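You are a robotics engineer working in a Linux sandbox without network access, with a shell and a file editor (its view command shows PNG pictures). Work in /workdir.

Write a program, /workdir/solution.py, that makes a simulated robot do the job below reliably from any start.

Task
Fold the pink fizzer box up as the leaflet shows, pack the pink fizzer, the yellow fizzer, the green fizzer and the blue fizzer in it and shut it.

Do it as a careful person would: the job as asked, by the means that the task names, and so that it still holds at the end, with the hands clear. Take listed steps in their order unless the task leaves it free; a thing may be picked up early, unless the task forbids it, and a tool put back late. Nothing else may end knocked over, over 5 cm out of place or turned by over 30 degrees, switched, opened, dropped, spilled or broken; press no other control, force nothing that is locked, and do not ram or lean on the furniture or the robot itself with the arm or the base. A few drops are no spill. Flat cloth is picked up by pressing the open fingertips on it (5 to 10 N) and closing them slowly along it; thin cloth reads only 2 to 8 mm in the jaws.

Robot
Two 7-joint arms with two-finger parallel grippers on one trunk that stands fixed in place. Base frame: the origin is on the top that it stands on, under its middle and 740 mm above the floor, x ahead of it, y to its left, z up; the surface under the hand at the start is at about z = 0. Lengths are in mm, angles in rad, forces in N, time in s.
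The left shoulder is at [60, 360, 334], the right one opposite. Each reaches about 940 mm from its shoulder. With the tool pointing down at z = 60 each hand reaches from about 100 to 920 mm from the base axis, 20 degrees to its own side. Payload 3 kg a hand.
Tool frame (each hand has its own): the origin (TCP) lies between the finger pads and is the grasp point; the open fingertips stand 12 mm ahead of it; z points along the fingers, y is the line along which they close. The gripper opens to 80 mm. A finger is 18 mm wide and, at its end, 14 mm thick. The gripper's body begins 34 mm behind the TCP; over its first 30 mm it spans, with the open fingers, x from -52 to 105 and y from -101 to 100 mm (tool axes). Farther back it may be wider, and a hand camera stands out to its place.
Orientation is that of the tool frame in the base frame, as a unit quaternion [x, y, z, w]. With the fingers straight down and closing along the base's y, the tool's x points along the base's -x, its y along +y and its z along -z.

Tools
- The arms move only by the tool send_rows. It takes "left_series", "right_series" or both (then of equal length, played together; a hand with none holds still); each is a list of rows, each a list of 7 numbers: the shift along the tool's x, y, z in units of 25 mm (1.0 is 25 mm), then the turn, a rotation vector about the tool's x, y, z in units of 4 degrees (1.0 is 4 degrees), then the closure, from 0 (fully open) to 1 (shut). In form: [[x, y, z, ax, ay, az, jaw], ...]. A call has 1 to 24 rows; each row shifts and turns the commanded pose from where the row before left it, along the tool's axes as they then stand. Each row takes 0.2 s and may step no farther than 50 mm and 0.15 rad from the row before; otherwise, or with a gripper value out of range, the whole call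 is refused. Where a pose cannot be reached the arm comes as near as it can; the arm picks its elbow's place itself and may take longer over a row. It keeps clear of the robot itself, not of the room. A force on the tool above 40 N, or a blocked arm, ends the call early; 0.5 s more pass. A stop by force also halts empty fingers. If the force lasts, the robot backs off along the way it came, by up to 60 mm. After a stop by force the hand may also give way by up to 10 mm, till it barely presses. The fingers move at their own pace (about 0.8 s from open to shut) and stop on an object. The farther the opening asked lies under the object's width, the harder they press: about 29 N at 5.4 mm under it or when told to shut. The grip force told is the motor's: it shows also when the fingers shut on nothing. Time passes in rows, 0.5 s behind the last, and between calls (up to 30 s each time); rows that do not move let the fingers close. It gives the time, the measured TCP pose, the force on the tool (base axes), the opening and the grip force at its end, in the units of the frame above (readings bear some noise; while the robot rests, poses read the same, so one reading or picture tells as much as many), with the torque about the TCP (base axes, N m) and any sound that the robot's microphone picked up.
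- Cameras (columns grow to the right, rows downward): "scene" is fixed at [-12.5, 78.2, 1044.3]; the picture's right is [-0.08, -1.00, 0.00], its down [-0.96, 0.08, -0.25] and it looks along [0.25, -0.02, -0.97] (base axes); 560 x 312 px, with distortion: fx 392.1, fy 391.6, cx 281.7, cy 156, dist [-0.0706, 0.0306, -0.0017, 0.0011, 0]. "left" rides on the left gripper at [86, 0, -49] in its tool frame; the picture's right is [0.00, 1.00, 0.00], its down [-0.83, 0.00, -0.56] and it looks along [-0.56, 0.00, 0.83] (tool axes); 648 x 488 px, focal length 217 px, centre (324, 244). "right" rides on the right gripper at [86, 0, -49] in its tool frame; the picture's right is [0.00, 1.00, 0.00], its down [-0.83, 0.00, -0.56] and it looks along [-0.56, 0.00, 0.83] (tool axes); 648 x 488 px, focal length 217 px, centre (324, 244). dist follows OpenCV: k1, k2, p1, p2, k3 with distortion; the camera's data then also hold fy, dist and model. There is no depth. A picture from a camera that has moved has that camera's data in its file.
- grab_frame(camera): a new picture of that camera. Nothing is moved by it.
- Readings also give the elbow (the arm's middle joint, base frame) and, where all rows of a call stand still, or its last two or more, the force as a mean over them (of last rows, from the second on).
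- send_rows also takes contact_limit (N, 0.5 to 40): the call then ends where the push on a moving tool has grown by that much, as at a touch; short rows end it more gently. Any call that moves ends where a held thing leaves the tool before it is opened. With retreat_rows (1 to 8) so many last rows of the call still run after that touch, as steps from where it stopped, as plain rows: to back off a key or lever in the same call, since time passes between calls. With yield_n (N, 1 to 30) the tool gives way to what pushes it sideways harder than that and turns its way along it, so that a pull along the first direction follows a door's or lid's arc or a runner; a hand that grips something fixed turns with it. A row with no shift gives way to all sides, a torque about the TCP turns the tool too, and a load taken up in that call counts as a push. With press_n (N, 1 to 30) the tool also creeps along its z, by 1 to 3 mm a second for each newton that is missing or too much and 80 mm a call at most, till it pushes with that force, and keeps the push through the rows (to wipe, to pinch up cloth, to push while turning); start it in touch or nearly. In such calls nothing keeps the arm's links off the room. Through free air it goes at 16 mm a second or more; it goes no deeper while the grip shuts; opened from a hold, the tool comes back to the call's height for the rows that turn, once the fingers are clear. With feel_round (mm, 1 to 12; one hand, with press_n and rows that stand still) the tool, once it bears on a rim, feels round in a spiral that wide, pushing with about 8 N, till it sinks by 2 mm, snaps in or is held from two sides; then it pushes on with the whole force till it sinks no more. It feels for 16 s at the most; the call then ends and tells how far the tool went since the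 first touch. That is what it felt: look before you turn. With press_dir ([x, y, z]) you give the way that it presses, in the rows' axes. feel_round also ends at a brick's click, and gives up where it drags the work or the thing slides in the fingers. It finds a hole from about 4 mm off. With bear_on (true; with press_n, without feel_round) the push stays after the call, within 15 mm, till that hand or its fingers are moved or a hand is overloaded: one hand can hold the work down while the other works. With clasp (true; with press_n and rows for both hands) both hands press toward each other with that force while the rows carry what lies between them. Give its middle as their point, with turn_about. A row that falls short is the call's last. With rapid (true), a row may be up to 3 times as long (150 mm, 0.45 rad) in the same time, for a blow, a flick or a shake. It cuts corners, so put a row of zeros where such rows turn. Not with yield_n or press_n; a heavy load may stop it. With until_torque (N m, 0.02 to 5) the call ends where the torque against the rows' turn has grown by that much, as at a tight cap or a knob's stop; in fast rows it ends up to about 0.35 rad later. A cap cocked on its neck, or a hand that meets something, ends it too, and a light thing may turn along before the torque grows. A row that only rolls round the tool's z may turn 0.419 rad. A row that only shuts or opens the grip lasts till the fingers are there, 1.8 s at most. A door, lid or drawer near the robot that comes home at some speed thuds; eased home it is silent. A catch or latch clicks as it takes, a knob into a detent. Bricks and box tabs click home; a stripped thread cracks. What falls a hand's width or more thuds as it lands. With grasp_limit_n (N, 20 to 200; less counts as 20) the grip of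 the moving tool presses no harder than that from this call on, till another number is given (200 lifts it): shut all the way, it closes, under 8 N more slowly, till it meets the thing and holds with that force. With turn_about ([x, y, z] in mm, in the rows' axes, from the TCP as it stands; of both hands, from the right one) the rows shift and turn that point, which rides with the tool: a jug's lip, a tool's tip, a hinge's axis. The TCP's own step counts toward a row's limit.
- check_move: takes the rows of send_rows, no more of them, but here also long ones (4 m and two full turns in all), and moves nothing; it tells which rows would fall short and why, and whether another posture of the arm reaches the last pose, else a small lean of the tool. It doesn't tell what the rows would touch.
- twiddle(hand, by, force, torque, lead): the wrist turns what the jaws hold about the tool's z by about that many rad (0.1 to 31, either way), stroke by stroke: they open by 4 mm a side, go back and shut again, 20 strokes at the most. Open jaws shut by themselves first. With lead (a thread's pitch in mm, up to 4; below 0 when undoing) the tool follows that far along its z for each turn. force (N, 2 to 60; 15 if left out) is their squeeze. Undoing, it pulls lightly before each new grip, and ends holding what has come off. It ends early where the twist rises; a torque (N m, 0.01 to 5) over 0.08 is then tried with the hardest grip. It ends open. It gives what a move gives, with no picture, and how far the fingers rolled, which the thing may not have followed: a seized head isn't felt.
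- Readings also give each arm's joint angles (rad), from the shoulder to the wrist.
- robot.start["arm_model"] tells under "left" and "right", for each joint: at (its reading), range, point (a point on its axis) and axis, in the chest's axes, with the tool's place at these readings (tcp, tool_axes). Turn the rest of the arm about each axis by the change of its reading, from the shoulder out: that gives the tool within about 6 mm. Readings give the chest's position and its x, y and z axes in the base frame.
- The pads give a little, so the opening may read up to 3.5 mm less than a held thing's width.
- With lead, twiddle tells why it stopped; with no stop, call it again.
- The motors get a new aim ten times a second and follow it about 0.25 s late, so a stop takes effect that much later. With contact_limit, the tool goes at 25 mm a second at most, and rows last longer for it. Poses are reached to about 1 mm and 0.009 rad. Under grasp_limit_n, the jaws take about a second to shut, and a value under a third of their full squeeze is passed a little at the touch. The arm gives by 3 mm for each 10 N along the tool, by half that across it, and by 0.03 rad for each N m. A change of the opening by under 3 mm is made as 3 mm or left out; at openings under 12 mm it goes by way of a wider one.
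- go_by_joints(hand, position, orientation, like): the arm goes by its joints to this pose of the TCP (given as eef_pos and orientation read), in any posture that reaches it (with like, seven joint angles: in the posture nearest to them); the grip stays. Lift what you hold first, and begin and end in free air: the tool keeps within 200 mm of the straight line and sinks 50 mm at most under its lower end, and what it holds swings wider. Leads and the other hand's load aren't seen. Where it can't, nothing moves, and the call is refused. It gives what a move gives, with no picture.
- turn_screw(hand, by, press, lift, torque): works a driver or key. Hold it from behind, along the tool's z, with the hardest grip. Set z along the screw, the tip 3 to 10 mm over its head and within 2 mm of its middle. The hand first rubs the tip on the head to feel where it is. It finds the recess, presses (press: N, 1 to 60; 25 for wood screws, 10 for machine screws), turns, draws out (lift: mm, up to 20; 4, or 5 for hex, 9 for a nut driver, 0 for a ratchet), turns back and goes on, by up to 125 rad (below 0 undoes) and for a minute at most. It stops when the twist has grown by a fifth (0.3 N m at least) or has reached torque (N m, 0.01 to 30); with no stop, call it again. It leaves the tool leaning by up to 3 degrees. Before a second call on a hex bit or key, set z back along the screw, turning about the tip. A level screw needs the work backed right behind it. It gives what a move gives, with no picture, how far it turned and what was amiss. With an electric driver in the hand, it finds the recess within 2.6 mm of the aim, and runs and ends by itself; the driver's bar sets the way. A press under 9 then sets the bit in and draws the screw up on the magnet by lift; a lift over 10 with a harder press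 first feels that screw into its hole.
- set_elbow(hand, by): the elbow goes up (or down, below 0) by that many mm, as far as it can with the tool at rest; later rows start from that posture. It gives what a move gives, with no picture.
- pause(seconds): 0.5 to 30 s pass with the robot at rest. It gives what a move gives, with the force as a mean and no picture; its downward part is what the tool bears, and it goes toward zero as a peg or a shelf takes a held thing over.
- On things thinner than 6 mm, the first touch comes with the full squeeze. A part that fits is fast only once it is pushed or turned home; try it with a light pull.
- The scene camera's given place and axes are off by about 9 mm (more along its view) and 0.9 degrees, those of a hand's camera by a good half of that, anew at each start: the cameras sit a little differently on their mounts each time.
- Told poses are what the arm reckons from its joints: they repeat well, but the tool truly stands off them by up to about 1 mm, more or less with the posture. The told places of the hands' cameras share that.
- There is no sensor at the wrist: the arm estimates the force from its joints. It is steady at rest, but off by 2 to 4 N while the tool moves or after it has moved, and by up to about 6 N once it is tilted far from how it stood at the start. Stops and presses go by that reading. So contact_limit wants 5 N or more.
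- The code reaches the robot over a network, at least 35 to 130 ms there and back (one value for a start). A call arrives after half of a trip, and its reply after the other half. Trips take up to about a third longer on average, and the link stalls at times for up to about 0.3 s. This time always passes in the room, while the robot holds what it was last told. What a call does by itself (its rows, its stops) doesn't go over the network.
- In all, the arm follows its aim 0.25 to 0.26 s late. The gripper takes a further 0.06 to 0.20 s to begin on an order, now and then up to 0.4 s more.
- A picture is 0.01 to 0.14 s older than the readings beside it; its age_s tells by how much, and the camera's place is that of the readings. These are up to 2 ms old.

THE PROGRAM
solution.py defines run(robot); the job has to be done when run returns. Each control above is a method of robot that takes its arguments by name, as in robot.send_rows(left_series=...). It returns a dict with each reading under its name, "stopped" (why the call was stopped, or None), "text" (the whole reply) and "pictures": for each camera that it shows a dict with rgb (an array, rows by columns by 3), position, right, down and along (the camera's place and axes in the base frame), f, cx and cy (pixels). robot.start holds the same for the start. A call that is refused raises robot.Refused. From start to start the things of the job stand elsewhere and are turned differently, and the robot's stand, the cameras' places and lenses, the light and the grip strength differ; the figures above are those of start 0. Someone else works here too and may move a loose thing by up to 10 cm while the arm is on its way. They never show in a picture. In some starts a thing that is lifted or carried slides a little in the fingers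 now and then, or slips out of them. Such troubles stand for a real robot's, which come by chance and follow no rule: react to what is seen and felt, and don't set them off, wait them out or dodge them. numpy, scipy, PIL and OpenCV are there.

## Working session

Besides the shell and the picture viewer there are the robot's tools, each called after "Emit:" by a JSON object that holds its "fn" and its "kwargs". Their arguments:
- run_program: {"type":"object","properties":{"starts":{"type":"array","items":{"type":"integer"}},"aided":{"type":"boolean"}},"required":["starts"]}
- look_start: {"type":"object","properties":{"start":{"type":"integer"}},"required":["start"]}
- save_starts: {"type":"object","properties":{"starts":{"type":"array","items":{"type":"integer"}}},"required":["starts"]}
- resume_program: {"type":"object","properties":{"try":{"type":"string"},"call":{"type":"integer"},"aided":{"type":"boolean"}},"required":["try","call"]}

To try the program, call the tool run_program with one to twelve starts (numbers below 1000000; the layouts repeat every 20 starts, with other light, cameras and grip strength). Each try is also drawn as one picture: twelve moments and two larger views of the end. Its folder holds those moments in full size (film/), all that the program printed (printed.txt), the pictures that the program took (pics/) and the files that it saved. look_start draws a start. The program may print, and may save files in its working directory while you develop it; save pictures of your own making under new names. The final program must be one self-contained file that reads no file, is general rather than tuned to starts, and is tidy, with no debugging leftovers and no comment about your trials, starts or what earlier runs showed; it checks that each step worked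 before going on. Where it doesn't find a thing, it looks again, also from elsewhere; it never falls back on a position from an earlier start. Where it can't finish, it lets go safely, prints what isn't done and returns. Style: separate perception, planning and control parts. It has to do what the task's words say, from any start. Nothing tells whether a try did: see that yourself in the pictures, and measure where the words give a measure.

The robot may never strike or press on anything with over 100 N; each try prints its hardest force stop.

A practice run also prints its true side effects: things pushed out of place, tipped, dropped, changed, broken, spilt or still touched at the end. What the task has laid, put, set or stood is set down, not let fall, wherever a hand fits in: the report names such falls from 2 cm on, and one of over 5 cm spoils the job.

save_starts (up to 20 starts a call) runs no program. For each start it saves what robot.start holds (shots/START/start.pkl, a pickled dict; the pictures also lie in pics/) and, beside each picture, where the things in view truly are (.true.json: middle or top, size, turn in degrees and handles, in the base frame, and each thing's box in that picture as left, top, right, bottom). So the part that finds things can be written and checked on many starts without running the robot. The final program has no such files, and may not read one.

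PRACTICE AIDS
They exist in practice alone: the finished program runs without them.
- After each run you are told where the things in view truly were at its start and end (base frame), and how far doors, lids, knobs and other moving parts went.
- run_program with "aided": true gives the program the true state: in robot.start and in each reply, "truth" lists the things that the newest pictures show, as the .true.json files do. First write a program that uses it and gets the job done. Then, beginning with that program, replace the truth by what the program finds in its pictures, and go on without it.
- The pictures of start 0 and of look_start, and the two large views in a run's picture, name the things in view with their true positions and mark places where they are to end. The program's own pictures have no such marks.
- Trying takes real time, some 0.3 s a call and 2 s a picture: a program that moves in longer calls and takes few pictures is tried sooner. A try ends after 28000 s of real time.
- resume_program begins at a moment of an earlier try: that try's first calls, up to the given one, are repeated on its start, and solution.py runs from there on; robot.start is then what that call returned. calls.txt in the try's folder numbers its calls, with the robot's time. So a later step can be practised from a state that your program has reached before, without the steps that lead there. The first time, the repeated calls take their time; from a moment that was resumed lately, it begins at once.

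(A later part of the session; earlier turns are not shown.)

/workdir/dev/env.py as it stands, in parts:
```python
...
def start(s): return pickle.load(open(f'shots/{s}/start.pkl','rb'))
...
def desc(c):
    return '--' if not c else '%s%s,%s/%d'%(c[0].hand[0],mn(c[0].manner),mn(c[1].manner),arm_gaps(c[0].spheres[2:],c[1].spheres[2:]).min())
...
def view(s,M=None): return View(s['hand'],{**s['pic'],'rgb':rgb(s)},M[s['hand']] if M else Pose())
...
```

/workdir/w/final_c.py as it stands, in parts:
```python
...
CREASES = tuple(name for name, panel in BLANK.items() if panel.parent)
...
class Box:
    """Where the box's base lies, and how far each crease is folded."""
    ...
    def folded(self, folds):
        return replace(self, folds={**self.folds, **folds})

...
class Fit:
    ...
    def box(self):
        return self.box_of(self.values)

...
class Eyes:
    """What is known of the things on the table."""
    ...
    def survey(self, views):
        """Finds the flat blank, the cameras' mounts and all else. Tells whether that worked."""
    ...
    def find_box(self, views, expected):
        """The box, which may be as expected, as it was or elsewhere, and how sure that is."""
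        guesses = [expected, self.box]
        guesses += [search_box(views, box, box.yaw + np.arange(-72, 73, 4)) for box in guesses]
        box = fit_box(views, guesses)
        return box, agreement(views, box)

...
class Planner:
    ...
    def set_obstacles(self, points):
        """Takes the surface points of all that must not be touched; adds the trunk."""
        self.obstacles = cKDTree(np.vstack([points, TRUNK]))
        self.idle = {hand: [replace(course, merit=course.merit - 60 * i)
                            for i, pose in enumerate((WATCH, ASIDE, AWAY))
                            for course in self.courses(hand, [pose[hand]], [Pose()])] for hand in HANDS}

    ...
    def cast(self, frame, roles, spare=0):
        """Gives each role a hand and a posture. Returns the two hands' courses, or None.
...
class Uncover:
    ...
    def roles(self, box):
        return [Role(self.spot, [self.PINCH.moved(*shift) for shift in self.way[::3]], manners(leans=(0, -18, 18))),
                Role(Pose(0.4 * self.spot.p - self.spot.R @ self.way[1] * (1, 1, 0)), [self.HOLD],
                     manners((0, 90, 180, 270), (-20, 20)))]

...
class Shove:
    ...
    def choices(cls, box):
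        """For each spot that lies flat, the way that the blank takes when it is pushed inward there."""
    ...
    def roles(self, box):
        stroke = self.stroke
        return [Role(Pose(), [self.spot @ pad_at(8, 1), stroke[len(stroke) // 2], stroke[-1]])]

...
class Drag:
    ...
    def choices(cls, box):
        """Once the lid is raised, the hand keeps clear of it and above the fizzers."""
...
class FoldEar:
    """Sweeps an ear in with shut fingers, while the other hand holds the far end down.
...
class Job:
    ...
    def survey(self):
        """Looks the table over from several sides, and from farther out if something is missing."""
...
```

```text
truly, at the end (base frame, mm): pink fizzer box inside top [302.0, -80.0, 3.0], turned -165.0 degrees; pink fizzer box back wall middle [321.0, -151.0, 23.0], turned to 87.0 degrees (shut 90.0, open 0.0); pink fizzer box wall top middle [283.0, -10.0, 45.0], turned to 88.4 degrees (shut 90.0, open 0.0); pink fizzer box lid middle [303.0, -85.0, 45.0], turned to 92.9 degrees (shut 90.0, open 0.0); fizzer box leaflet middle [572.0, 153.0, 133.0], turned -87.0 degrees; pink fizzer box left lid wing middle [377.0, -62.0, 28.0], turned to 89.4 degrees (shut 90.0, open 0.0); pink fizzer box front wall middle [282.0, -6.0, 23.0], turned to 89.3 degrees (shut 90.0, open 0.0); pink fizzer box lid flap middle [285.0, -18.0, 28.0], turned to 86.5 degrees (shut 90.0, open 0.0); pink fizzer box inner wall middle [284.0, -13.0, 24.0], turned to 90.6 degrees (shut 90.0, open 0.0); pink fizzer box left side middle [380.0, -57.0, 23.0], turned to 89.4 degrees (shut 90.0, open 0.0); pink fizzer box right lid wing middle [228.0, -102.0, 28.0], turned to 90.2 degrees (shut 90.0, open 0.0); fizzer tray middle [256.0, 283.0, 6.0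], turned -60.0 degrees; pink fizzer box right side middle [223.0, -99.0, 23.0], turned to 89.7 degrees (shut 90.0, open 0.0); purple t-shirt middle [574.0, -419.0, 29.0], its own corners (two of the hem, then the upper outer ends) [[544.0, -433.0, 7.0], [570.0, -439.0, 1.0], [634.0, -508.0, 1.0], [549.0, -322.0, 2.0]], the middle of its top edge [620.0, -405.0, 2.0], 22% lying open
truly, parts that move: pink fizzer box right back ear turns from 90 (shut) to 0 (open) degrees: 0 at the start, -10.3 to 146.7 on the way, 89.3 at the end; pink fizzer box right side turns from 90 (shut) to 0 (open) degrees: 0 at the start, 0 to 141 on the way, 89.7 at the end; pink fizzer box right lid wing turns from 90 (shut) to 0 (open) degrees: 0 at the start, 0 to 152 on the way, 90.2 at the end; pink fizzer box right front ear turns from 90 (shut) to 0 (open) degrees: -0 at the start, -9.9 to 145.7 on the way, 90 at the end; pink fizzer box back wall turns from 90 (shut) to 0 (open) degrees: -0 at the start, -1.1 to 90.6 on the way, 87 at the end; pink fizzer box lid turns from 90 (shut) to 0 (open) degrees: 0 at the start, -0.1 to 92.9 on the way, 92.9 at the end; pink fizzer box front wall turns from 90 (shut) to 0 (open) degrees: -0 at the start, -0.1 to 91.1 on the way, 89.3 at the end; pink fizzer box lid flap turns from 90 (shut) to 0 (open) degrees: 0 at the start, -0.1 to 119.7 on the way, 86.5 at the end
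The box is folded, packed and shut.

start 182: the program ran to its end; ended at 1227 s after 624 calls; force stops 0; side effects: none; picture: runs/126_start182/film.png
truly, at the start (base frame, mm): pink fizzer box middle [314.0, -41.0, 2.0], turned -126.0 degrees; pink fizzer middle [286.0, 306.0, 13.0], turned 44.0 degrees; pink fizzer box inside top [315.0, -42.0, 3.0], turned -126.0 degrees; yellow fizzer middle [340.0, 359.0, 13.0], turned 44.0 degrees; green fizzer middle [233.0, 361.0, 13.0], turned 44.0 degrees; blue fizzer middle [288.0, 414.0, 13.0], turned 44.0 degrees; fizzer box leaflet middle [592.0, 205.0, 133.0], turned -92.0 degrees; pink fizzer box left back ear middle [451.0, -14.0, 2.0], turned to 0.0 degrees (shut 90.0, open 0.0); pink fizzer box left lid wing middle [521.0, -77.0, 2.0], turned to 0.0 degrees (shut 90.0, open 0.0); pink fizzer box left side middle [375.0, 42.0, 2.0], turned to 0.0 degrees (shut 90.0, open 0.0); fizzer tray middle [287.0, 360.0, 6.0], turned 44.0 degrees; pink fizzer box left front ear middle [296.0, 100.0, 2.0], turned to -0.0 degrees (shut 90.0, open 0.0); pink fizzer box back wall middle [391.0, -97.0, 2.0], turned to -0.0 degrees (shut 90.0, open 0.0); pink fizzer box lid middle [464.0, -151.0, 2.0], turned to 0.0 degrees (shut 90.0, open 0.0); pink fizzer box lid flap middle [534.0, -202.0, 2.0], turned to 0.0 degrees (shut 90.0, open 0.0)
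truly, at the end (base frame, mm): pink fizzer box inside top [318.0, -70.0, 3.0], turned -171.0 degrees; pink fizzer box wall top middle [308.0, 2.0, 45.0], turned to 84.9 degrees (shut 90.0, open 0.0); pink fizzer box back wall middle [329.0, -142.0, 23.0], turned to 88.4 degrees (shut 90.0, open 0.0); pink fizzer box front wall middle [307.0, 5.0, 23.0], turned to 89.3 degrees (shut 90.0, open 0.0); pink fizzer box inner wall middle [308.0, -2.0, 24.0], turned to 94.2 degrees (shut 90.0, open 0.0); pink fizzer box lid middle [319.0, -74.0, 42.0], turned to 94.1 degrees (shut 90.0, open 0.0); pink fizzer box left side middle [399.0, -56.0, 23.0], turned to 89.7 degrees (shut 90.0, open 0.0); fizzer box leaflet middle [592.0, 205.0, 133.0], turned -92.0 degrees; pink fizzer box right side middle [237.0, -80.0, 23.0], turned to 89.6 degrees (shut 90.0, open 0.0); fizzer tray middle [285.0, 360.0, 6.0], turned 44.0 degrees; purple t-shirt middle [626.0, -372.0, 31.0], its own corners (two of the hem, then the upper outer ends) [[594.0, -383.0, 9.0], [620.0, -390.0, 1.0], [684.0, -458.0, 1.0], [599.0, -272.0, 2.0]], the middle of its top edge [670.0, -355.0, 2.0], 21% lying open
truly, parts that move: pink fizzer box left back ear turns from 90 (shut) to 0 (open) degrees: 0 at the start, -11.6 to 146.4 on the way, 89.4 at the end; pink fizzer box left lid wing turns from 90 (shut) to 0 (open) degrees: 0 at the start, 0 to 149.8 on the way, 88.9 at the end; pink fizzer box left side turns from 90 (shut) to 0 (open) degrees: 0 at the start, 0 to 141.6 on the way, 89.7 at the end; pink fizzer box left front ear turns from 90 (shut) to 0 (open) degrees: -0 at the start, -11.3 to 144.7 on the way, 89.5 at the end; pink fizzer box back wall turns from 90 (shut) to 0 (open) degrees: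 -0 at the start, -1.5 to 90.6 on the way, 88.4 at the end; pink fizzer box lid turns from 90 (shut) to 0 (open) degrees: 0 at the start, -0.1 to 94.1 on the way, 94.1 at the end; pink fizzer box lid flap turns from 90 (shut) to 0 (open) degrees: 0 at the start, 0 to 121.1 on the way, 85.7 at the end; pink fizzer box right lid wing turns from 90 (shut) to 0 (open) degrees: 0 at the start, 0 to 142.7 on the way, 87.2 at the end
The box is folded, packed and shut.

start 185: the program ran to its end; ended at 1531 s after 756 calls; force stops 0; side effects: none; picture: runs/126_start185/film.png
truly, at the start (base frame, mm): pink fizzer box middle [275.0, -85.0, 2.0], turned -117.0 degrees; pink fizzer middle [184.0, 283.0, 13.0], turned -51.0 degrees; pink fizzer box inside top [277.0, -86.0, 3.0], turned -117.0 degrees; yellow fizzer middle [233.0, 225.0, 13.0], turned -51.0 degrees; green fizzer middle [243.0, 332.0, 13.0], turned -51.0 degrees; blue fizzer middle [291.0, 273.0, 13.0], turned -51.0 degrees; fizzer box leaflet middle [570.0, 179.0, 133.0], turned -92.0 degrees; pink fizzer box left lid wing middle [486.0, -87.0, 2.0], turned to 0.0 degrees (shut 90.0, open 0.0); pink fizzer box left back ear middle [407.0, -36.0, 2.0], turned to 0.0 degrees (shut 90.0, open 0.0); pink fizzer box lid middle [441.0, -169.0, 2.0], turned to 0.0 degrees (shut 90.0, open 0.0); pink fizzer box left side middle [322.0, 7.0, 2.0], turned to 0.0 degrees (shut 90.0, open 0.0); pink fizzer box lid flap middle [518.0, -208.0, 2.0], turned to 0.0 degrees (shut 90.0, open 0.0); pink fizzer box back wall middle [361.0, -128.0, 2.0], turned to -0.0 degrees (shut 90.0, open 0.0); pink fizzer box left front ear middle [235.0, 51.0, 2.0], turned to -0.0 degrees (shut 90.0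, open 0.0); pink fizzer box right lid wing middle [401.0, -253.0, 2.0], turned to 0.0 degrees (shut 90.0, open 0.0); fizzer tray middle [238.0, 278.0, 6.0], turned -51.0 degrees
truly, at the end (base frame, mm): pink fizzer box middle [316.0, -87.0, 2.0], turned -161.0 degrees; pink fizzer box inside top [316.0, -88.0, 3.0], turned -161.0 degrees; pink fizzer box back wall middle [340.0, -158.0, 23.0], turned to 87.0 degrees (shut 90.0, open 0.0); pink fizzer box lid middle [318.0, -93.0, 45.0], turned to 92.5 degrees (shut 90.0, open 0.0); pink fizzer box wall top middle [293.0, -19.0, 45.0], turned to 87.0 degrees (shut 90.0, open 0.0); pink fizzer box left lid wing middle [390.0, -66.0, 29.0], turned to 90.7 degrees (shut 90.0, open 0.0); fizzer box leaflet middle [570.0, 179.0, 133.0], turned -92.0 degrees; pink fizzer box front wall middle [292.0, -16.0, 23.0], turned to 89.3 degrees (shut 90.0, open 0.0); pink fizzer box lid flap middle [296.0, -27.0, 29.0], turned to 86.9 degrees (shut 90.0, open 0.0); pink fizzer box left side middle [393.0, -60.0, 23.0], turned to 89.6 degrees (shut 90.0, open 0.0); pink fizzer box inner wall middle [294.0, -23.0, 24.0], turned to 92.0 degrees (shut 90.0, open 0.0); pink fizzer box right side middle [238.0, -113.0, 23.0], turned to 89.5 degrees (shut 90.0, open 0.0); fizzer tray middle [238.0, 278.0, 6.0], turned -51.0 degrees; purple t-shirt middle [574.0, -417.0, 27.0], its own corners (two of the hem, then the upper outer ends) [[545.0, -432.0, 6.0], [570.0, -439.0, 1.0], [634.0, -508.0, 1.0], [549.0, -322.0, 2.0]], the middle of its top edge [620.0, -405.0, 2.0], 22% lying open
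truly, parts that move: pink fizzer box left lid wing turns from 90 (shut) to 0 (open) degrees: 0 at the start, 0 to 152.8 on the way, 90.7 at the end; pink fizzer box left back ear turns from 90 (shut) to 0 (open) degrees: 0 at the start, -10.6 to 146.6 on the way, 89.3 at the end; pink fizzer box lid turns from 90 (shut) to 0 (open) degrees: 0 at the start, -0.1 to 92.5 on the way, 92.5 at the end; pink fizzer box left side turns from 90 (shut) to 0 (open) degrees: 0 at the start, 0 to 141.1 on the way, 89.6 at the end; pink fizzer box lid flap turns from 90 (shut) to 0 (open) degrees: 0 at the start, -0.1 to 122 on the way, 86.9 at the end; pink fizzer box back wall turns from 90 (shut) to 0 (open) degrees: -0 at the start, -2.2 to 90.6 on the way, 87 at the end; pink fizzer box left front ear turns from 90 (shut) to 0 (open) degrees: -0 at the start, -10.3 to 145.7 on the way, 89.5 at the end; pink fizzer box right lid wing turns from 90 (shut) to 0 (open) degrees: 0 at the start, 0 to 158.3 on the way, 94.5 at the end
The box is folded, packed and shut.

start 193: the program ran to its end; ended at 1287 s after 647 calls; force stops 0; side effects: none; picture: runs/126_start193/film.png
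truly, at the start (base frame, mm): pink fizzer box middle [327.0, -59.0, 2.0], turned 171.0 degrees; pink fizzer middle [332.0, 333.0, 13.0], turned 94.0 degrees; pink fizzer box inside top [327.0, -61.0, 3.0], turned 171.0 degrees; yellow fizzer middle [327.0, 409.0, 13.0], turned 94.0 degrees; green fizzer middle [256.0, 328.0, 13.0], turned 94.0 degrees; blue fizzer middle [251.0, 404.0, 13.0], turned 94.0 degrees; fizzer box leaflet middle [599.0, 249.0, 133.0], turned -88.0 degrees; pink fizzer box left front ear middle [443.0, 22.0, 2.0], turned to -0.0 degrees (shut 90.0, open 0.0); pink fizzer box inner wall middle [349.0, 84.0, 2.0], turned to 0.0 degrees (shut 90.0, open 0.0); pink fizzer box wall top middle [345.0, 60.0, 2.0], turned to -0.0 degrees (shut 90.0, open 0.0); pink fizzer box left side middle [429.0, -75.0, 2.0], turned to 0.0 degrees (shut 90.0, open 0.0); pink fizzer box front wall middle [341.0, 35.0, 2.0], turned to -0.0 degrees (shut 90.0, open 0.0); fizzer tray middle [292.0, 368.0, 6.0], turned 94.0 degrees; pink fizzer box left back ear middle [414.0, -169.0, 2.0], turned to 0.0 degrees (shut 90.0, open 0.0); pink fizzer box right front ear middle [240.0, 53.0, 2.0], turned to -0.0 degrees (shut 90.0, open 0.0)
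truly, at the end (base frame, mm): pink fizzer box inside top [312.0, -83.0, 3.0], turned -162.0 degrees; pink fizzer box back wall middle [334.0, -153.0, 23.0], turned to 87.5 degrees (shut 90.0, open 0.0); pink fizzer box wall top middle [290.0, -13.0, 45.0], turned to 86.4 degrees (shut 90.0, open 0.0); pink fizzer box lid middle [314.0, -87.0, 43.0], turned to 93.6 degrees (shut 90.0, open 0.0); pink fizzer box front wall middle [289.0, -10.0, 23.0], turned to 89.3 degrees (shut 90.0, open 0.0); pink fizzer box left lid wing middle [386.0, -62.0, 27.0], turned to 89.8 degrees (shut 90.0, open 0.0); pink fizzer box inner wall middle [291.0, -17.0, 24.0], turned to 92.6 degrees (shut 90.0, open 0.0); pink fizzer box lid flap middle [293.0, -21.0, 25.0], turned to 86.1 degrees (shut 90.0, open 0.0); pink fizzer box left side middle [389.0, -56.0, 23.0], turned to 89.6 degrees (shut 90.0, open 0.0); pink fizzer box right side middle [234.0, -106.0, 23.0], turned to 89.5 degrees (shut 90.0, open 0.0); fizzer box leaflet middle [599.0, 249.0, 133.0], turned -88.0 degrees; purple t-shirt middle [626.0, -372.0, 31.0], its own corners (two of the hem, then the upper outer ends) [[594.0, -383.0, 9.0], [620.0, -390.0, 1.0], [684.0, -458.0, 1.0], [599.0, -272.0, 2.0]], the middle of its top edge [670.0, -355.0, 2.0], 21% lying open; fizzer tray middle [289.0, 367.0, 6.0], turned 94.0 degrees
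truly, parts that move: pink fizzer box left front ear turns from 90 (shut) to 0 (open) degrees: -0 at the start, -8.4 to 143.8 on the way, 89.5 at the end; pink fizzer box inner wall turns from 90 (shut) to 0 (open) degrees: 0 at the start, 0 to 108.4 on the way, 92.6 at the end; pink fizzer box wall top turns from 90 (shut) to 0 (open) degrees: -0 at the start, -0 to 98.2 on the way, 86.4 at the end; pink fizzer box left side turns from 90 (shut) to 0 (open) degrees: 0 at the start, 0 to 140.3 on the way, 89.6 at the end; pink fizzer box front wall turns from 90 (shut) to 0 (open) degrees: -0 at the start, -0 to 90.9 on the way, 89.3 at the end; pink fizzer box left back ear turns from 90 (shut) to 0 (open) degrees: 0 at the start, -8.8 to 158.5 on the way, 92.4 at the end; pink fizzer box right front ear turns from 90 (shut) to 0 (open) degrees: -0 at the start, -0.1 to 143.2 on the way, 89.6 at the end; pink fizzer box left lid wing turns from 90 (shut) to 0 (open) degrees: 0 at the start, 0 to 151.3 on the way, 89.8 at the end
The box is folded, packed and shut.
```

```bash
cd /workdir; ls runs/126_start175 | head; ls runs/126_start175/pics | grep png | tail -45 | tr '\n' ' '; echo; tail -42 runs/126_start175/calls.txt | tr '\n' ';' | cut -c1-1500; echo; ls runs/126_start178/pics | grep png | tr '\n' ' '
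```

```text
calls.txt
film
film.png
pics
printed.txt
solution.py
470_left.png 471_right.png 475_right.png 476_left.png 495_left.png 496_right.png 500_left.png 501_right.png 534_left.png 535_right.png 539_right.png 540_left.png 554_left.png 555_right.png 559_left.png 571_left.png 572_right.png 576_right.png 577_left.png 590_left.png 591_right.png 595_right.png 596_left.png 609_left.png 610_right.png 614_right.png 615_left.png 627_left.png 628_right.png 632_right.png 633_left.png 646_left.png 647_right.png 651_right.png 652_left.png 664_left.png 665_right.png 670_right.png 671_left.png 683_left.png 684_right.png 688_right.png 689_left.png 702_left.png 703_right.png 
606 1203.5 s send_rows;607 1205.1 s go_by_joints;608 1206.9 s go_by_joints;609 1207.0 s grab_frame;610 1207.1 s grab_frame;611 1211.7 s go_by_joints;612 1213.5 s go_by_joints;613 1215.5 s send_rows;614 1215.6 s grab_frame;615 1215.7 s grab_frame;616 1217.2 s send_rows;617 1220.2 s send_rows;618 1221.7 s send_rows;619 1225.7 s send_rows;620 1235.3 s pause;621 1237.5 s send_rows;622 1238.7 s send_rows;623 1239.8 s send_rows;624 1241.7 s send_rows;625 1243.3 s go_by_joints;626 1245.1 s go_by_joints;627 1245.2 s grab_frame;628 1245.3 s grab_frame;629 1249.2 s go_by_joints;630 1251.0 s go_by_joints;631 1253.0 s send_rows;632 1253.1 s grab_frame;633 1253.2 s grab_frame;634 1254.7 s send_rows;635 1257.7 s send_rows;636 1259.3 s send_rows;637 1263.3 s send_rows;638 1272.8 s pause;639 1275.0 s send_rows;640 1276.2 s send_rows;641 1277.4 s send_rows;642 1279.2 s send_rows;643 1280.8 s go_by_joints;644 1282.6 s go_by_joints;645 1282.7 s grab_frame;646 1282.8 s grab_frame;647 1286.3 s send_rows;

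000_left.png 000_right.png 000_scene.png 004_left.png 005_right.png 009_left.png 010_right.png 014_left.png 015_right.png 019_left.png 020_right.png 025_right.png 026_left.png 051_left.png 052_right.png 057_left.png 058_right.png 062_left.png 063_right.png 067_left.png 068_right.png 072_left.png 073_right.png 078_right.png 088_left.png 089_right.png 095_right.png 107_left.png 108_right.png 113_left.png 123_left.png 124_right.png 129_right.png 130_left.png 152_left.png 153_right.png 158_left.png 159_right.png 197_left.png 198_right.png 202_right.png 203_left.png 217_left.png 218_right.png 222_left.png 223_right.png 236_left.png 237_right.png 
```

View /workdir/runs/126_start175/film.png

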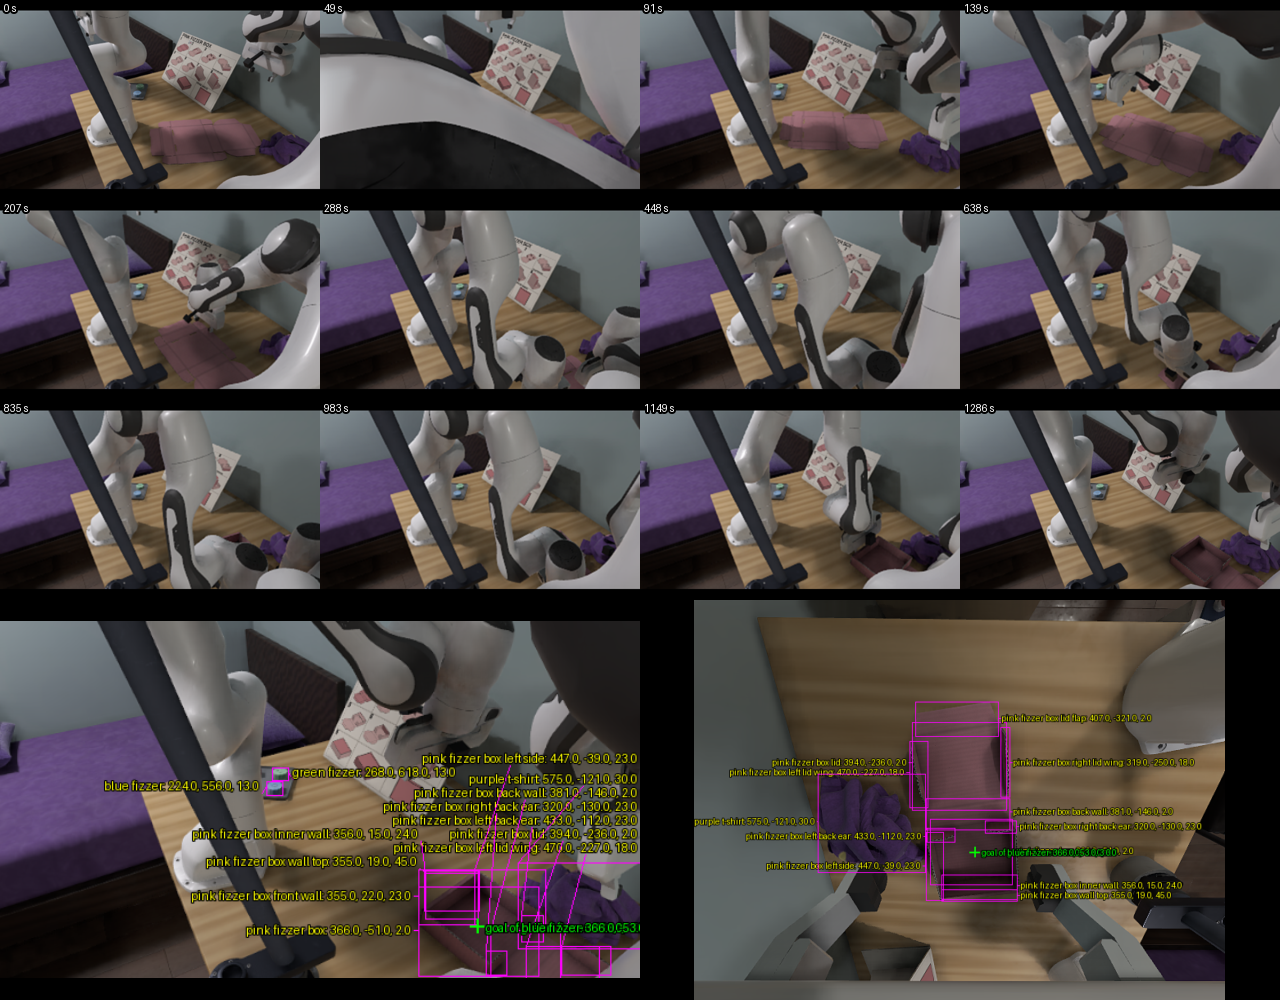

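```bash
cd /workdir; grep -n "^class \|^def \|    def " src/20_perception.py src/30_planning.py | cut -d: -f2- | cut -c1-100 | tr '\n' ';' | sed 's/  */ /g'; echo; sed -n '/^class Eyes/,$p' src/20_perception.py
```

```text
9:def blurred(image, sigma):;13:def disc(radius):;17:def mount_from(error):;22:class View:;25: def __init__(self, hand, picture, mount=Pose()):;42: def project(self, points):;46: def sample(self, image, grid, outside=0.0):;52:def _faces():;69:class Patch:;74: def __init__(self, view, boxes, grain):;90: def faces(cls, box):;101: def drawing(self, faces):;110: def misfit(self, faces):;116:def misfit(patches, box):;121:def descend(residuals, values, steps, rounds):;132:def calibrate(views, box):;136: def unlike(error):;148: def mounts(values):;151: def offsets(values):;162:class Ground:;167: def __init__(self, cell):;171: def wood(self, views, height=0.0):;175: def match(self, layers, yaws, bias=0.0):;192:def search_box(views, box, yaws):;212:class Fit:;218: def __init__(self, patches, guess):;224: def box_of(values):;228: def box(self):;231: def residuals(self, values):;237: def cost(self, values):;240: def settle(self, grain):;245: def refine(self, grain, rounds):;248: def sweep(self):;259:def settled(views, guesses):;268:def fit_box(views, guesses):;285:def agreement(views, box):;297:def has_slid(before, after):;308:def find_fizzer(views, colour, grid, weights):;321: def around(image, radius):;333:def find_tray(views, near):;343:def find_leaflet(views):;351: def outline(outward):;362:def find_clutter(views, things, blank):;379:class Eyes:;382: def __init__(self):;389: def obstacles(self):;394: def view(self, hand, picture):;397: def survey(self, views):;410: def find_box(self, views, expected):;417: def box_has_stayed(self, views):;422: def sight(self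, views, colour):;440: def find_fizzers(self, views):;449: def move_box(self, box):;18:class Trouble(Exception):;22:def manners(spins=(0, 180), leans=(0,)):;28:def held(pose, manner):;32:def entry_over(hand, pose, alone):;42:class Role:;52:class Course:;63:def goals_of(cast):;67:def arm_gaps(first, second, hand_gap=np.inf):;82:class Planner:;83: def __init__(self, start):;90: def set_obstacles(self, points):;97: def clearance(self, spheres):;101: def courses(self, hand, keys, choices, spare=0, alone=True):;135: def cast(self, frame, roles, spare=0):;164: def suits(self, box, step, spare):;172: def way_up(self, now, rises):;194: def way_out(self, now, goals):;212: def easy_posture(self, hand, pose):;220: def route(self, now, goals, barred=()):;244:def plan_grasps(planner, centre, around, rim, spare):;269:class Floor:;274: def __init__(self, obstacles, box, margin):;290: def cells(self, places):;294: def explore(self, place, stations, ways, barred, depth=6):;329:def plan_slide(planner, floor, box, steps, slides, spare, patience):;334: def playable(slide, at, way=np.zeros((1, 3))):;337: def roomy(place):;345: def snag_in(trail):;372:def plan_move(planner, box, steps, kinds):;
class Eyes:
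    """What is known of the things on the table."""

    def __init__(self):
        self.mounts = dict.fromkeys(HANDS, Pose())
        self.box = self.tray_rim = self.fixed = None
        self.fizzers = {}
        self.unsure = set(COLOURS)      # the fizzers that have to be seen again

    @property
    def obstacles(self):
        tray = np.linspace(self.tray_rim, self.tray_rim.mean(0), 5, endpoint=False)
        loose = [ring(centre, FIZZER_RADIUS) for centre in self.fizzers.values() if not self.box.holds(centre)]
        return np.vstack([self.fixed, *tray, *loose])

    def view(self, hand, picture):
        return View(hand, picture, self.mounts[hand])

    def survey(self, views):
        """Finds the flat blank, the cameras' mounts and all else. Tells whether that worked."""
        guesses = [search_box(views, Box(0, 0, 0), range(yaw, yaw + 180, 4)) for yaw in (90, 270)]
        box = settled(views, guesses)[0].box
        if agreement(views, box) < 0.4:
            return False
        self.box, self.mounts = calibrate(views, box)
        self.fixed = find_leaflet(views)
        if self.fixed is None or agreement(views, self.box) < 0.8 or not self.find_fizzers(views):
            return False
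        self.fixed = np.vstack([self.fixed, find_clutter(views, self.obstacles, self.box.edge_points(6))])
        return True

    def find_box(self, views, expected):
        """The box, which may be as expected, as it was or elsewhere, and how sure that is."""
        guesses = [expected, self.box]
        guesses += [search_box(views, box, box.yaw + np.arange(-72, 73, 4)) for box in guesses]
        box = fit_box(views, guesses)
        return box, agreement(views, box)

    def box_has_stayed(self, views):
        box = settled(views, [self.box])[0].box
        log('   stayed', box.place - self.box.place, '%.2f' % agreement(views, box))  # DEV
        return apart(box.place, self.box.place) < 7 and agreement(views, box) > 0.6

    def sight(self, views, colour):
        """Notes a fizzer's centre if the views show it, on this side of the leaflet and the clutter.

        Less evidence will do near the place where it is thought to lie, most of all off the pink card.
        """
        grid = Ground(2).grid[80:380, 150:750] + (CARD + FIZZER_HEIGHT) * UP
        room = cKDTree(self.fixed[:, :2]).query(grid[..., :2], distance_upper_bound=15)[0] > 15
        weights = 1.0 * np.logical_and.accumulate(room)
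        if colour in self.fizzers:
            centre = self.fizzers[colour]
            weights[np.linalg.norm(grid - centre, axis=2) < 18] = (
                1.17 if colour == "pink" and self.box.holds(centre) else 1.35)
        top, score = find_fizzer(views, colour, grid, weights)
        if score < 0.95 and colour in self.unsure: log('   sight', colour, top, '%.2f' % score)  # DEV
        if score > 0.92:
            self.fizzers[colour] = top - FIZZER_HEIGHT / 2 * UP
            self.unsure.discard(colour)

    def find_fizzers(self, views):
        """Notes the fizzers and the tray where the views show them. Tells whether all are known."""
        for colour in COLOURS:
            self.sight(views, colour)
        waiting = [centre for centre in self.fizzers.values() if not self.box.holds(centre)]
        rim = find_tray(views, np.median(waiting, 0)) if waiting else None
        self.tray_rim = self.tray_rim if rim is None else rim
        return not self.unsure and self.tray_rim is not None

    def move_box(self, box):
        """Takes the box to be there now, with all that was in it."""
        for colour, centre in self.fizzers.items():
            if self.box.holds(centre):
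                self.fizzers[colour] = (box.frame @ self.box.frame.inverse()).apply(centre)
        self.box = box
```

```bash
cd /workdir; sed -n '/^class Floor/,$p' src/30_planning.py; sed -n 1,5p dev/env.py; sed -n 55,80p dev/env.py | cut -c1-220
```

```text
class Floor:
    """The room that the blank has on the table, by its place (x, y, yaw)."""

    LOW, CELL, SHAPE = np.array([-200, -800, 0]), np.array([10, 10, 5]), (110, 170, 72)

    def __init__(self, obstacles, box, margin):
        """Below zero, `margin` lets the blank brush past things. What it covers already counts as free."""
        points, cell = box.placed((0, 0, 0)).edge_points(25), self.CELL[0]
        covers = [np.unique(np.rint(points @ turn(UP, yaw)[:2].T / cell).astype(int), axis=0)
                  for yaw in range(0, 360, self.CELL[2])]
        taken = np.zeros(self.SHAPE[:2], np.uint8)
        taken[self.cells(obstacles[obstacles[:, 2] < 70])[:2]] = 1
        if margin < 0:
            taken = cv2.erode(np.uint8(ndimage.binary_fill_holes(cv2.dilate(taken, disc(2)))), disc(3))
        i, j, k = self.cells(box.place)
        cv2.fillConvexPoly(taken, cv2.convexHull(np.int32(covers[k][:, ::-1] + (j, i))), 0)
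        distance = np.pad(ndimage.distance_transform_edt(1 - taken) * cell, 32)
        self.room = np.dstack([np.min([distance[i:i + self.SHAPE[0], j:j + self.SHAPE[1]] for i, j in cover + 32], 0)
                               for cover in covers])
        self.margin = max(margin, cell)

    def cells(self, places):
        i, j, k = np.moveaxis(np.rint((places - self.LOW) / self.CELL).astype(int), -1, 0)
        return i.clip(0, self.SHAPE[0] - 1), j.clip(0, self.SHAPE[1] - 1), k % self.SHAPE[2]

    def explore(self, place, stations, ways, barred, depth=6):
        """Searches breadth first where the blank gets by sliding along parts of the ways.

        It goes on from the places nearest to the `stations` and from a sample of the others.
        `ways` holds shifts in the blank's own frame, by way and stride; `barred` holds places, each
        with a mask of the shifts that can't be made near it. Returns the places found and, for
        each, the way and stride of all its slides.
        """
        places, paths, found, trails = np.array([place], float), np.zeros((1, 0, 2), int), [], []
        seen = np.zeros(np.array(self.SHAPE) // 2, bool)
        for _ in range(depth):
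            x, y, yaw = places.T[..., None, None]
            ends = np.stack([x + cosd(yaw) * ways[..., 0] - sind(yaw) * ways[..., 1],
                             y + sind(yaw) * ways[..., 0] + cosd(yaw) * ways[..., 1],
                             yaw + ways[..., 2]], -1)
            least = np.minimum(self.margin, self.room[self.cells(places)])[:, None, None]
            clear = np.minimum.accumulate(self.room[self.cells(ends)] >= least, -1)
            clear &= (abs(ends[..., 0] - 360) < 160) & (abs(ends[..., 1]) < 330)
            for near, mask in barred:
                clear[apart(places, near) < (45 if found else 1)] &= ~mask
            stride, origin, way = np.nonzero(np.moveaxis(clear, 2, 0))
            cells = np.ravel_multi_index(np.array(self.cells(ends[origin, way, stride])) // 2, seen.shape)
            cells, new = np.unique(cells, return_index=True)
            new = new[~seen.flat[cells]]
            seen.flat[cells] = True
            places = ends[origin[new], way[new], stride[new]]
            paths = np.hstack([paths[origin[new]], np.c_[way, stride][new, None]])
            found.append(places)
            trails += list(paths)
            order, beam = np.argsort(apart(places, *stations)), 600000 // ways.size
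            order = np.r_[order[:beam], order[beam::1 + len(order) // beam]]
            places, paths = places[order], paths[order]
        return np.vstack(found), trails


def plan_slide(planner, floor, box, steps, slides, spare, patience):
    """The first of the slides that lead to a place where the arms have room for one of the steps, or None.

    It tries so many places at the most, beginning at the steps' stations.
    """
    def playable(slide, at, way=np.zeros((1, 3))):
        return planner.cast(at.frame, replace(slide, way=way).roles(at), min(spare, 0)) is not None

    def roomy(place):
        if apart(place, *cramped) < 12 + 0.25 * len(cramped) or len(cramped) > patience:
            return False
        if any(planner.suits(box.placed(place), step, spare + 0.6) for step in steps):
            return True
        cramped.append(place)
        return False

    def snag_in(trail):
        at, mask = box, np.zeros(ways.shape[:2], bool)
        for way, stride in trail:
            if not playable(slides[way], at, ways[way, :stride + 1]):
                mask[way, 2 * stride // 3:] = True
                if not playable(slides[way], at):
                    mask[[slide.spot is slides[way].spot for slide in slides]] = True
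                return at.place, mask
            at = at.slid(ways[way, stride])
        return None

    ways, stations, cramped, barred = np.array([slide.way for slide in slides]), steps[0].stations, [box.place], []
    while len(barred) < 60:
        places, trails = floor.explore(box.place, stations, ways, barred)
        cost = [70 * len(trail) for trail in trails] + 0.25 * apart(places, box.place) + apart(places, *stations)
        clear = floor.room[floor.cells(places)] >= floor.margin
        best = next((i for i in np.argsort(cost) if clear[i] and roomy(places[i])), None)
        if best is None:
            break
        barred.append(snag_in(trails[best]))
        if barred[-1] is None:
            way, stride = trails[best][0]
            log('   slide',way,stride,'to',places[best],'in',len(trails[best]),'tested',len(cramped),len(barred),'level',spare,floor.margin)  # DEV
            return replace(slides[way], way=ways[way, :min(stride + 1, 16)])
    return None


def plan_move(planner, box, steps, kinds):
    """One of the steps, or else a slide of the box that makes room for them; with less to spare if need be."""
    for spare, margin, patience in ((0.8, 22, 40), (0.8, 10, 40), (0, 10, 200), (-0.7, -10, 300)):
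        for step in steps:
            if planner.suits(box, step, spare):
                return step
        floor = Floor(planner.obstacles.data, box, margin)
        for slides in filter(None, [kind.choices(box) for kind in kinds]):
            slide = plan_slide(planner, floor, box, steps, slides, spare, patience)
            if slide:
                return slide
    raise Trouble("no place was found where the arms have room")


import glob,sys,os,pickle
os.environ['OPENBLAS_NUM_THREADS']='1'
os.chdir('/workdir'); sys.path.insert(0,'dev')
exec(compile(''.join(open(f).read() for f in sorted(glob.glob('src/[1-6]*.py')))+open('dev/shim.py').read().replace("open('log.txt','w')","sys.stdout").replace("'shots.pkl'","os.devnull").replace("'looks.pkl'","os.devnull"),'solution.py','exec'))
from lay import layout
    while True:
        try: out.append(pickle.load(f))
        except EOFError: return out
def boxof(T):
    TRUTH.clear(); TRUTH.update(T); return true_box()
def rgb(s): return cv2.imdecode(s['pic']['rgb'],1)
def sheet(ims,cols,w,labels=None,out='w/a.png'):
    ims=[cv2.resize(np.ascontiguousarray(m if m.ndim==3 else np.dstack([m]*3)),(w,int(m.shape[0]*w/m.shape[1])),interpolation=cv2.INTER_AREA if w<m.shape[1] else cv2.INTER_CUBIC) for m in ims]
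    for m,l in zip(ims,labels or []): cv2.putText(m,str(l),(4,14),0,0.45,(255,255,0),1)
    ims+=[0*ims[0]]*(-len(ims)%cols)
    cv2.imwrite(out,np.vstack([np.hstack(ims[i:i+cols]) for i in range(0,len(ims),cols)])[...,::-1])
def proj(pic,P):
    d=np.asarray(P,float)-pic['position']; z=d@pic['along']; return np.stack([d@pic['right'],d@pic['down']],-1)/z[...,None]*pic['f']+(pic['cx'],pic['cy'])
def crop(s,im=None,size=500,m=12):
    p=proj(s['pic'],boxof(s['truth']).edge_points(20)).clip(0,(648,488)); c=(p.min(0)+p.max(0))/2; h=np.ptp(p,axis=0).max()/2+m
    k=size/2/h; M=np.array([[k,0,size/2-k*c[0]],[0,k,size/2-k*c[1]]])
    return cv2.warpAffine(rgb(s) if im is None else im,M,(size,size),flags=cv2.INTER_CUBIC),M
def exact(T):
    "the true box, its place refined from the panels' rounded middles"
    b=boxof(T); 
    if max(map(abs,b.folds.values()))>1: return b
    mid={'lid':(0,186),'lid flap':(0,272.7),'front wall':(0,-95.5),'back wall':(0,95.5),'left side':(-103.2,0),'right side':(103.2,0),'wall top':(0,-120.5)}
    P=[((0,0),T['pink fizzer box']['centre'][:2])]+[(m,T['pink fizzer box '+n]['centre'][:2]) for n,m in mid.items() if 'pink fizzer box '+n in T]
    f=lambda v:np.concatenate([on_table(*v).apply((*m,0))[:2]-c for m,c in P])
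    return b.placed(least_squares(f,b.place,loss='cauchy').x)
def view(s,M=None): return View(s['hand'],{**s['pic'],'rgb':rgb(s)},M[s['hand']] if M else Pose())
```

```bash
cd /workdir; sed -n 210,296p src/20_perception.py; sed -n 82,171p src/30_planning.py; cat runs/126_start178/pics/004_left.json | tr -d ' \n' | cut -c1-500; grep -n "pics" dev/*.py | cut -c1-260
```

```text
class Fit:
    """Fits the box's place and folds to some views. What they don't show stays as in a guess."""

    STEPS = np.array([0.6, 0.6, 0.25] + [{"back wall": 0.3, "lid": 0.3, "front wall": 0.6}.get(name, 1.2)
                                         for name in CREASES])

    def __init__(self, patches, guess):
        self.patches, self.guess = patches, np.r_[guess.place, [guess.folds[name] for name in CREASES]]
        self.values = self.guess
        self.trust = [1.0 if "ear" in name and guess.folds[BLANK[name].parent] < 45 else 0.25 for name in CREASES]

    @staticmethod
    def box_of(values):
        return Box(*values[:3], dict(zip(CREASES, values[3:])))

    @property
    def box(self):
        return self.box_of(self.values)

    def residuals(self, values):
        change = (values - self.guess)[3:]
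        doubt = self.trust * change / (1 + (change / 12) ** 2) ** 0.4
        return np.r_[misfit(self.patches, self.box_of(values)), np.float32(doubt),
                     np.float32(np.minimum(values[3:], 0))]

    def cost(self, values):
        return np.square(self.residuals(values)).sum()

    def settle(self, grain):
        folds = self.values[3:]
        self.values = np.r_[descend(lambda place: self.residuals(np.r_[place, folds]), self.values[:3],
                                    grain * self.STEPS[:3], 4), folds]

    def refine(self, grain, rounds):
        self.values = descend(self.residuals, self.values, grain * self.STEPS, rounds)

    def sweep(self):
        """Tries each crease over its whole range, with the next panel following or not."""
        for i, name in enumerate(CREASES, 3):
            alone = np.eye(len(self.values))[i]
            onward = [0] * 3 + [BLANK[other].parent == name and BLANK[other].azimuth == BLANK[name].azimuth
                                for other in CREASES]
            self.values = min([self.values] + [self.values + (angle - self.values[i]) * way
                                               for way in np.unique([alone, alone - onward], axis=0)
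                                               for angle in range(0, 113, 8)], key=self.cost)


def settled(views, guesses):
    """Rough fits of the guesses' places, the best first."""
    patches = [Patch(view, guesses, 3.5) for view in views]
    fits = [Fit(patches, guess) for guess in guesses]
    for fit in fits:
        fit.settle(6)
    return sorted(fits, key=lambda fit: fit.cost(fit.values))


def fit_box(views, guesses):
    """The box that matches the views best, starting from the most promising guesses."""
    fits, fine = settled(views, guesses), [Patch(view, guesses, 1.2) for view in views]
    rivals = [fit for fit in fits if abs(fit.values - fits[0].values).max() > 10
              and fit.cost(fit.values) < 2 * fits[0].cost(fits[0].values)]
    fits = fits[:1] + rivals[:2]
    for fit in fits:
        for _ in range(2):
            fit.refine(3.5, 3)
            fit.sweep()
        fit.patches = fine
        fit.refine(1.5, 4)
    best = min(fits, key=lambda fit: fit.cost(fit.values))
    changed = abs(best.values - best.guess) > np.r_[0, 0, 0, 2 * Fit.STEPS[3:]]
    return Fit.box_of(np.where(changed, best.values, best.guess))


def agreement(views, box):
    """The share of the box's outline along which the views show pink inside and none outside."""
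    confirmed = []
    for view in views:
        patch = Patch(view, [box], 2.0)
        inside = np.uint8(patch.drawing(Patch.faces(box)) > 0.5)
        outline = cv2.morphologyEx(cv2.morphologyEx(inside, cv2.MORPH_CLOSE, disc(3)), cv2.MORPH_GRADIENT, disc(1))
        edge = (cv2.dilate(patch.pink, disc(3)) > 0.55) & (cv2.erode(patch.pink, disc(3)) < 0.45)
        confirmed += list(edge[(outline > 0) & patch.known])
    return sum(confirmed) / (len(confirmed) + 20)


class Planner:
    def __init__(self, start):
        self.arms = {hand: Arm(hand, start) for hand in HANDS}
        self.watching = {hand: self.easy_posture(hand, WATCH[hand]) for hand in HANDS}
        self.aside = {hand: self.easy_posture(hand, ASIDE[hand]) for hand in HANDS}
        self.failed = []        # courses that the robot could not follow
        self.set_obstacles(UNSEEN)

    def set_obstacles(self, points):
        """Takes the surface points of all that must not be touched; adds the trunk."""
        self.obstacles = cKDTree(np.vstack([points, TRUNK]))
        self.idle = {hand: [replace(course, merit=course.merit - 60 * i)
                            for i, pose in enumerate((WATCH, ASIDE, AWAY))
                            for course in self.courses(hand, [pose[hand]], [Pose()])] for hand in HANDS}

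    def clearance(self, spheres):
        distance = self.obstacles.query(spheres, distance_upper_bound=120)[0]
        return (distance - Arm.RADII).min(-1)

    def courses(self, hand, keys, choices, spare=0, alone=True):
        """The best ways for an arm to go through these poses, in any of these manners."""
        arm, entry = self.arms[hand], entry_over(hand, keys[0], alone)
        starts = []
        for manner in choices:
            if any(course.hand == hand and np.linalg.norm(course.entry.p - entry.p) < 20
                   and np.linalg.norm(spin_between(course.entry, held(entry, manner))) < 0.1
                   for course in self.failed):
                continue
            q = arm.postures(held(entry, manner), 90)
            q = q[(abs(q[:, 0] - 0.8) < 1.7) & (abs(q[:, 2]) < 1.3) & (abs(q[:, 4]) < 1.75)
                  & (arm.margin(q) > 0.22 + 0.02 * spare)]
            starts += [(manner, posture) for posture in q[::1 + len(q) // 8]]
        if not starts:
            return []
        poses = [entry, Pose((entry.p + keys[0].p) / 2, entry.R)] + keys
        offsets = np.array([manner.p for manner, _ in starts])
        track = [np.array([posture for _, posture in starts])]
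        for a, b in zip(poses, poses[1:]):
            track.append(arm.follow(track[-1], b.apply(offsets) - a.apply(offsets), spin_between(a, b)))
        track = np.array(track)
        spheres = arm.spheres(track).astype(np.float32)
        margin, room = arm.margin(track).min(0), self.clearance(spheres).min(0)
        heights = (spheres[..., 2] - Arm.RADII).min(0)
        astray = abs(arm.frames(track)[-1][0] - [pose.apply(offsets) for pose in poses]).max((0, 2))
        good = ((margin > 0.12 + 0.07 * spare) & (room > 8 + 6 * spare) & (astray < 5)
                & (abs(np.diff(track, axis=0)).max((0, 2)) < 1.6) & (arm.reserve(track).min(0) > 0.1)
                & ((arm.slack(track) > 0.04) | (abs(track[..., 2]) < 0.9)).all(0)
                & (heights[:, :len(Arm.LINKS)].min(1) > 55) & (heights[:, :-2].min(1) > 5))
        merit = (100 * np.minimum(margin, 0.4) + 0.6 * np.minimum(room, 40)
                 + 100 * np.minimum(arm.slack(track).min(0), 0) - 8 * abs(track[..., [2, 4]]).max(0).sum(1))
        return [Course(hand, manner, held(entry, manner), posture, spheres[:, i], merit[i])
                for i, (manner, posture) in enumerate(starts) if good[i]]

    def cast(self, frame, roles, spare=0):
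        """Gives each role a hand and a posture. Returns the two hands' courses, or None.

        The higher `spare`, the more room has to be left to spare.
        """
        casts, hand_gap = [], min(role.hand_gap for role in roles)
        keys = [[frame @ role.frame @ key for key in role.keys] for role in roles]
        for hand in HANDS:
            if len(roles) > 1 and (keys[0][0].p[1] - keys[1][0].p[1]) * OWN_SIDE[hand] < -140:
                continue
            firsts = self.courses(hand, keys[0], roles[0].manners, spare, len(roles) == 1)
            seconds = firsts and (self.idle[OTHER[hand]] if len(roles) == 1 else
                                  self.courses(OTHER[hand], keys[1], roles[1].manners, spare, False))
            if not seconds:
                continue
            a, b = (np.array([course.spheres for course in courses]) for courses in (firsts, seconds))
            gaps = np.min([arm_gaps(a[:, i], b[:, i], hand_gap) for i in (0, 1, 2, -1)], 0)
            merit = np.add.outer(*([course.merit for course in courses] for courses in (firsts, seconds)))
            hope = np.where(gaps < 12 + 8 * spare, -np.inf, merit + np.minimum(gaps, 70))
            for index in np.argsort(-hope, None)[:min(12, np.isfinite(hope).sum())]:
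                i, j = np.unravel_index(index, hope.shape)
                gap = min(gaps[i, j], arm_gaps(a[i, 2:], b[j, 2:], hand_gap).min())
                if gap >= 12 + 8 * spare:
                    casts.append((merit[i, j] + min(gap, 70), (firsts[i], seconds[j])))
        for _, cast in sorted(casts, key=lambda entry: -entry[0])[:4]:
            if self.route(self.watching, goals_of(cast))[1] > 3:
                return cast
        return None

    def suits(self, box, step, spare):
        """Whether a step can be done where the box lies. If it can be had, the place should also
        leave the box room to give way, and be near a station before the first fold."""
        if spare > 0.7 and (self.obstacles.query(box.edge_points(10))[0].min() < 15
                            or max(box.folds.values()) < 10 and apart(box.place, *step.stations) > 100 - 40 * spare):
            return False
        return self.cast(box.frame, step.roles(box), spare) is not None

{"position":[336.7,209.5,423.7],"right":[0.0008,1.0,0.0009],"down":[0.959,-0.001,0.2833],"along":[0.2833,0.0006,-0.959],"f":216.7,"cx":324.0,"cy":244.0,"age_s":0.035}
dev/env.py:106:def pics(run,a=1,b=10**6):
dev/env.py:108:    for f in sorted(glob.glob(f'runs/{run}/pics/*.json'),key=lambda f:int(os.path.basename(f).split('_')[0])):
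dev/lay.py:4:    for f in glob.glob('shots/%d/pics/*.true.json'%s):
dev/shim.py:48:        pics={c:{k:v for k,v in drive.picture(c).items() if k!='rgb'} for c in HANDS}
dev/shim.py:49:        LOOKS.append(dict(pics=pics,truth=dict(TRUTH),reading={k:v for k,v in drive.reading.items() if k not in('pictures','truth','text')})); pickle.dump(LOOKS,open('looks.pkl','wb'))
```

```bash
cd /workdir; sed -n 106,115p dev/env.py | cut -c1-260; cat > dev/t4.py <<'P'
exec(open('dev/env.py').read())
import json
def load(run):
    out=[]
    for f in sorted(glob.glob(f'runs/{run}/pics/*.json'),key=lambda f:int(os.path.basename(f).split('_')[0])):
        n,h=os.path.basename(f)[:-5].split('_')
        if int(n): out.append((int(n),h,{**json.load(open(f)),'rgb':cv2.imread(f[:-4]+'png')[...,::-1].copy()}))
    return out
def surveyed(L):
    e=Eyes(); assert e.survey([e.view(h,p) for n,h,p in L]); return e
def fs(b): return ' '.join('%s=%.0f'%(k.replace(' ','_'),v) for k,v in b.folds.items() if abs(v)>2)
np.set_printoptions(precision=1,suppress=True)
P
cat > dev/t5.py <<'P'
exec(open('dev/t4.py').read())
L=load('126_start175'); e=surveyed(L[:8])
f={n:90. for n in CREASES}; f.update({'back wall':0,'lid':0,'lid flap':0})
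e.box=Box(366,-51,189,f)
for a in (495,534,554,571,590,609,702):
    V=[e.view(h,p) for n,h,p in L if n in(a,a+1)]
    for fl in (0,62):
        b,s=e.find_box(V,e.box.folded({'lid flap':fl})); print(a,fl,b.place,'%.2f'%s,{k:round(float(b.folds[k]),1) for k in('back wall','lid','lid flap','left lid wing','right lid wing')})
P
cat > dev/t6.py <<'P'
exec(open('dev/t4.py').read())
L=load('126_start178'); e=surveyed(L[:8]); assert e.survey([e.view(h,p) for n,h,p in L if 57<=n<=73])
e.box=Box(333,-180,182).folded({'left side':83,'right side':74,'right front ear':85})
b,s=e.find_box([e.view(h,p) for n,h,p in L[-2:]],e.box); print(b.place,s,fs(b)); e.box=b
P=Planner(start(18)); P.set_obstacles(e.obstacles)
for t in FoldEar.choices(): print(t.name,[desc(P.cast(b.frame,t.roles(b),sp)) for sp in(0.8,0,-0.7)])
P
python3 dev/t5.py > w/1.txt 2>&1 & python3 dev/t6.py > w/2.txt 2>&1; wait; cat w/1.txt w/2.txt
```

```text
def pics(run,a=1,b=10**6):
    out=[]
    for f in sorted(glob.glob(f'runs/{run}/pics/*.json'),key=lambda f:int(os.path.basename(f).split('_')[0])):
        n,h=os.path.basename(f)[:-5].split('_')
        if a<=int(n)<=b and h!='scene': out.append((int(n),h,{**json.load(open(f)),'rgb':cv2.imread(f[:-4]+'png')[...,::-1].copy()}))
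    return out
def around_pt(pic,c,r=170,size=420,gain=1.6):
    p=proj(pic,np.array(c,float)); h=r*pic['f']/np.linalg.norm(np.subtract(c,pic['position'])); k=size/2/h
    im=cv2.warpAffine(pic['rgb'],np.array([[k,0,size/2-k*p[0]],[0,k,size/2-k*p[1]]]),(size,size),flags=cv2.INTER_CUBIC)
    return np.uint8((im*gain).clip(0,255))
Traceback (most recent call last):
  File "/workdir/dev/t5.py", line 2, in <module>
    L=load('126_start175'); e=surveyed(L[:8])
                              ~~~~~~~~^^^^^^^
  File "<string>", line 10, in surveyed
AssertionError
[ 331.7 -180.9  181.9] 0.9893105291288081 right_side=74 right_front_ear=85 left_side=83
right front ear ['la,a+/126', 'la,a+/119', 'la,a+/119']
right front ear ['la,c-/109', 'la,a+/79', 'la,a+/79']
right back ear ['--', '--', '--']
right back ear ['--', '--', '--']
left front ear ['--', '--', '--']
left front ear ['lc,c-/45', 'la,a+/73', 'la,a+/73']
left back ear ['--', '--', '--']
left back ear ['ra,b-/70', 'ra,b-/70', 'ra,b-/70']
```

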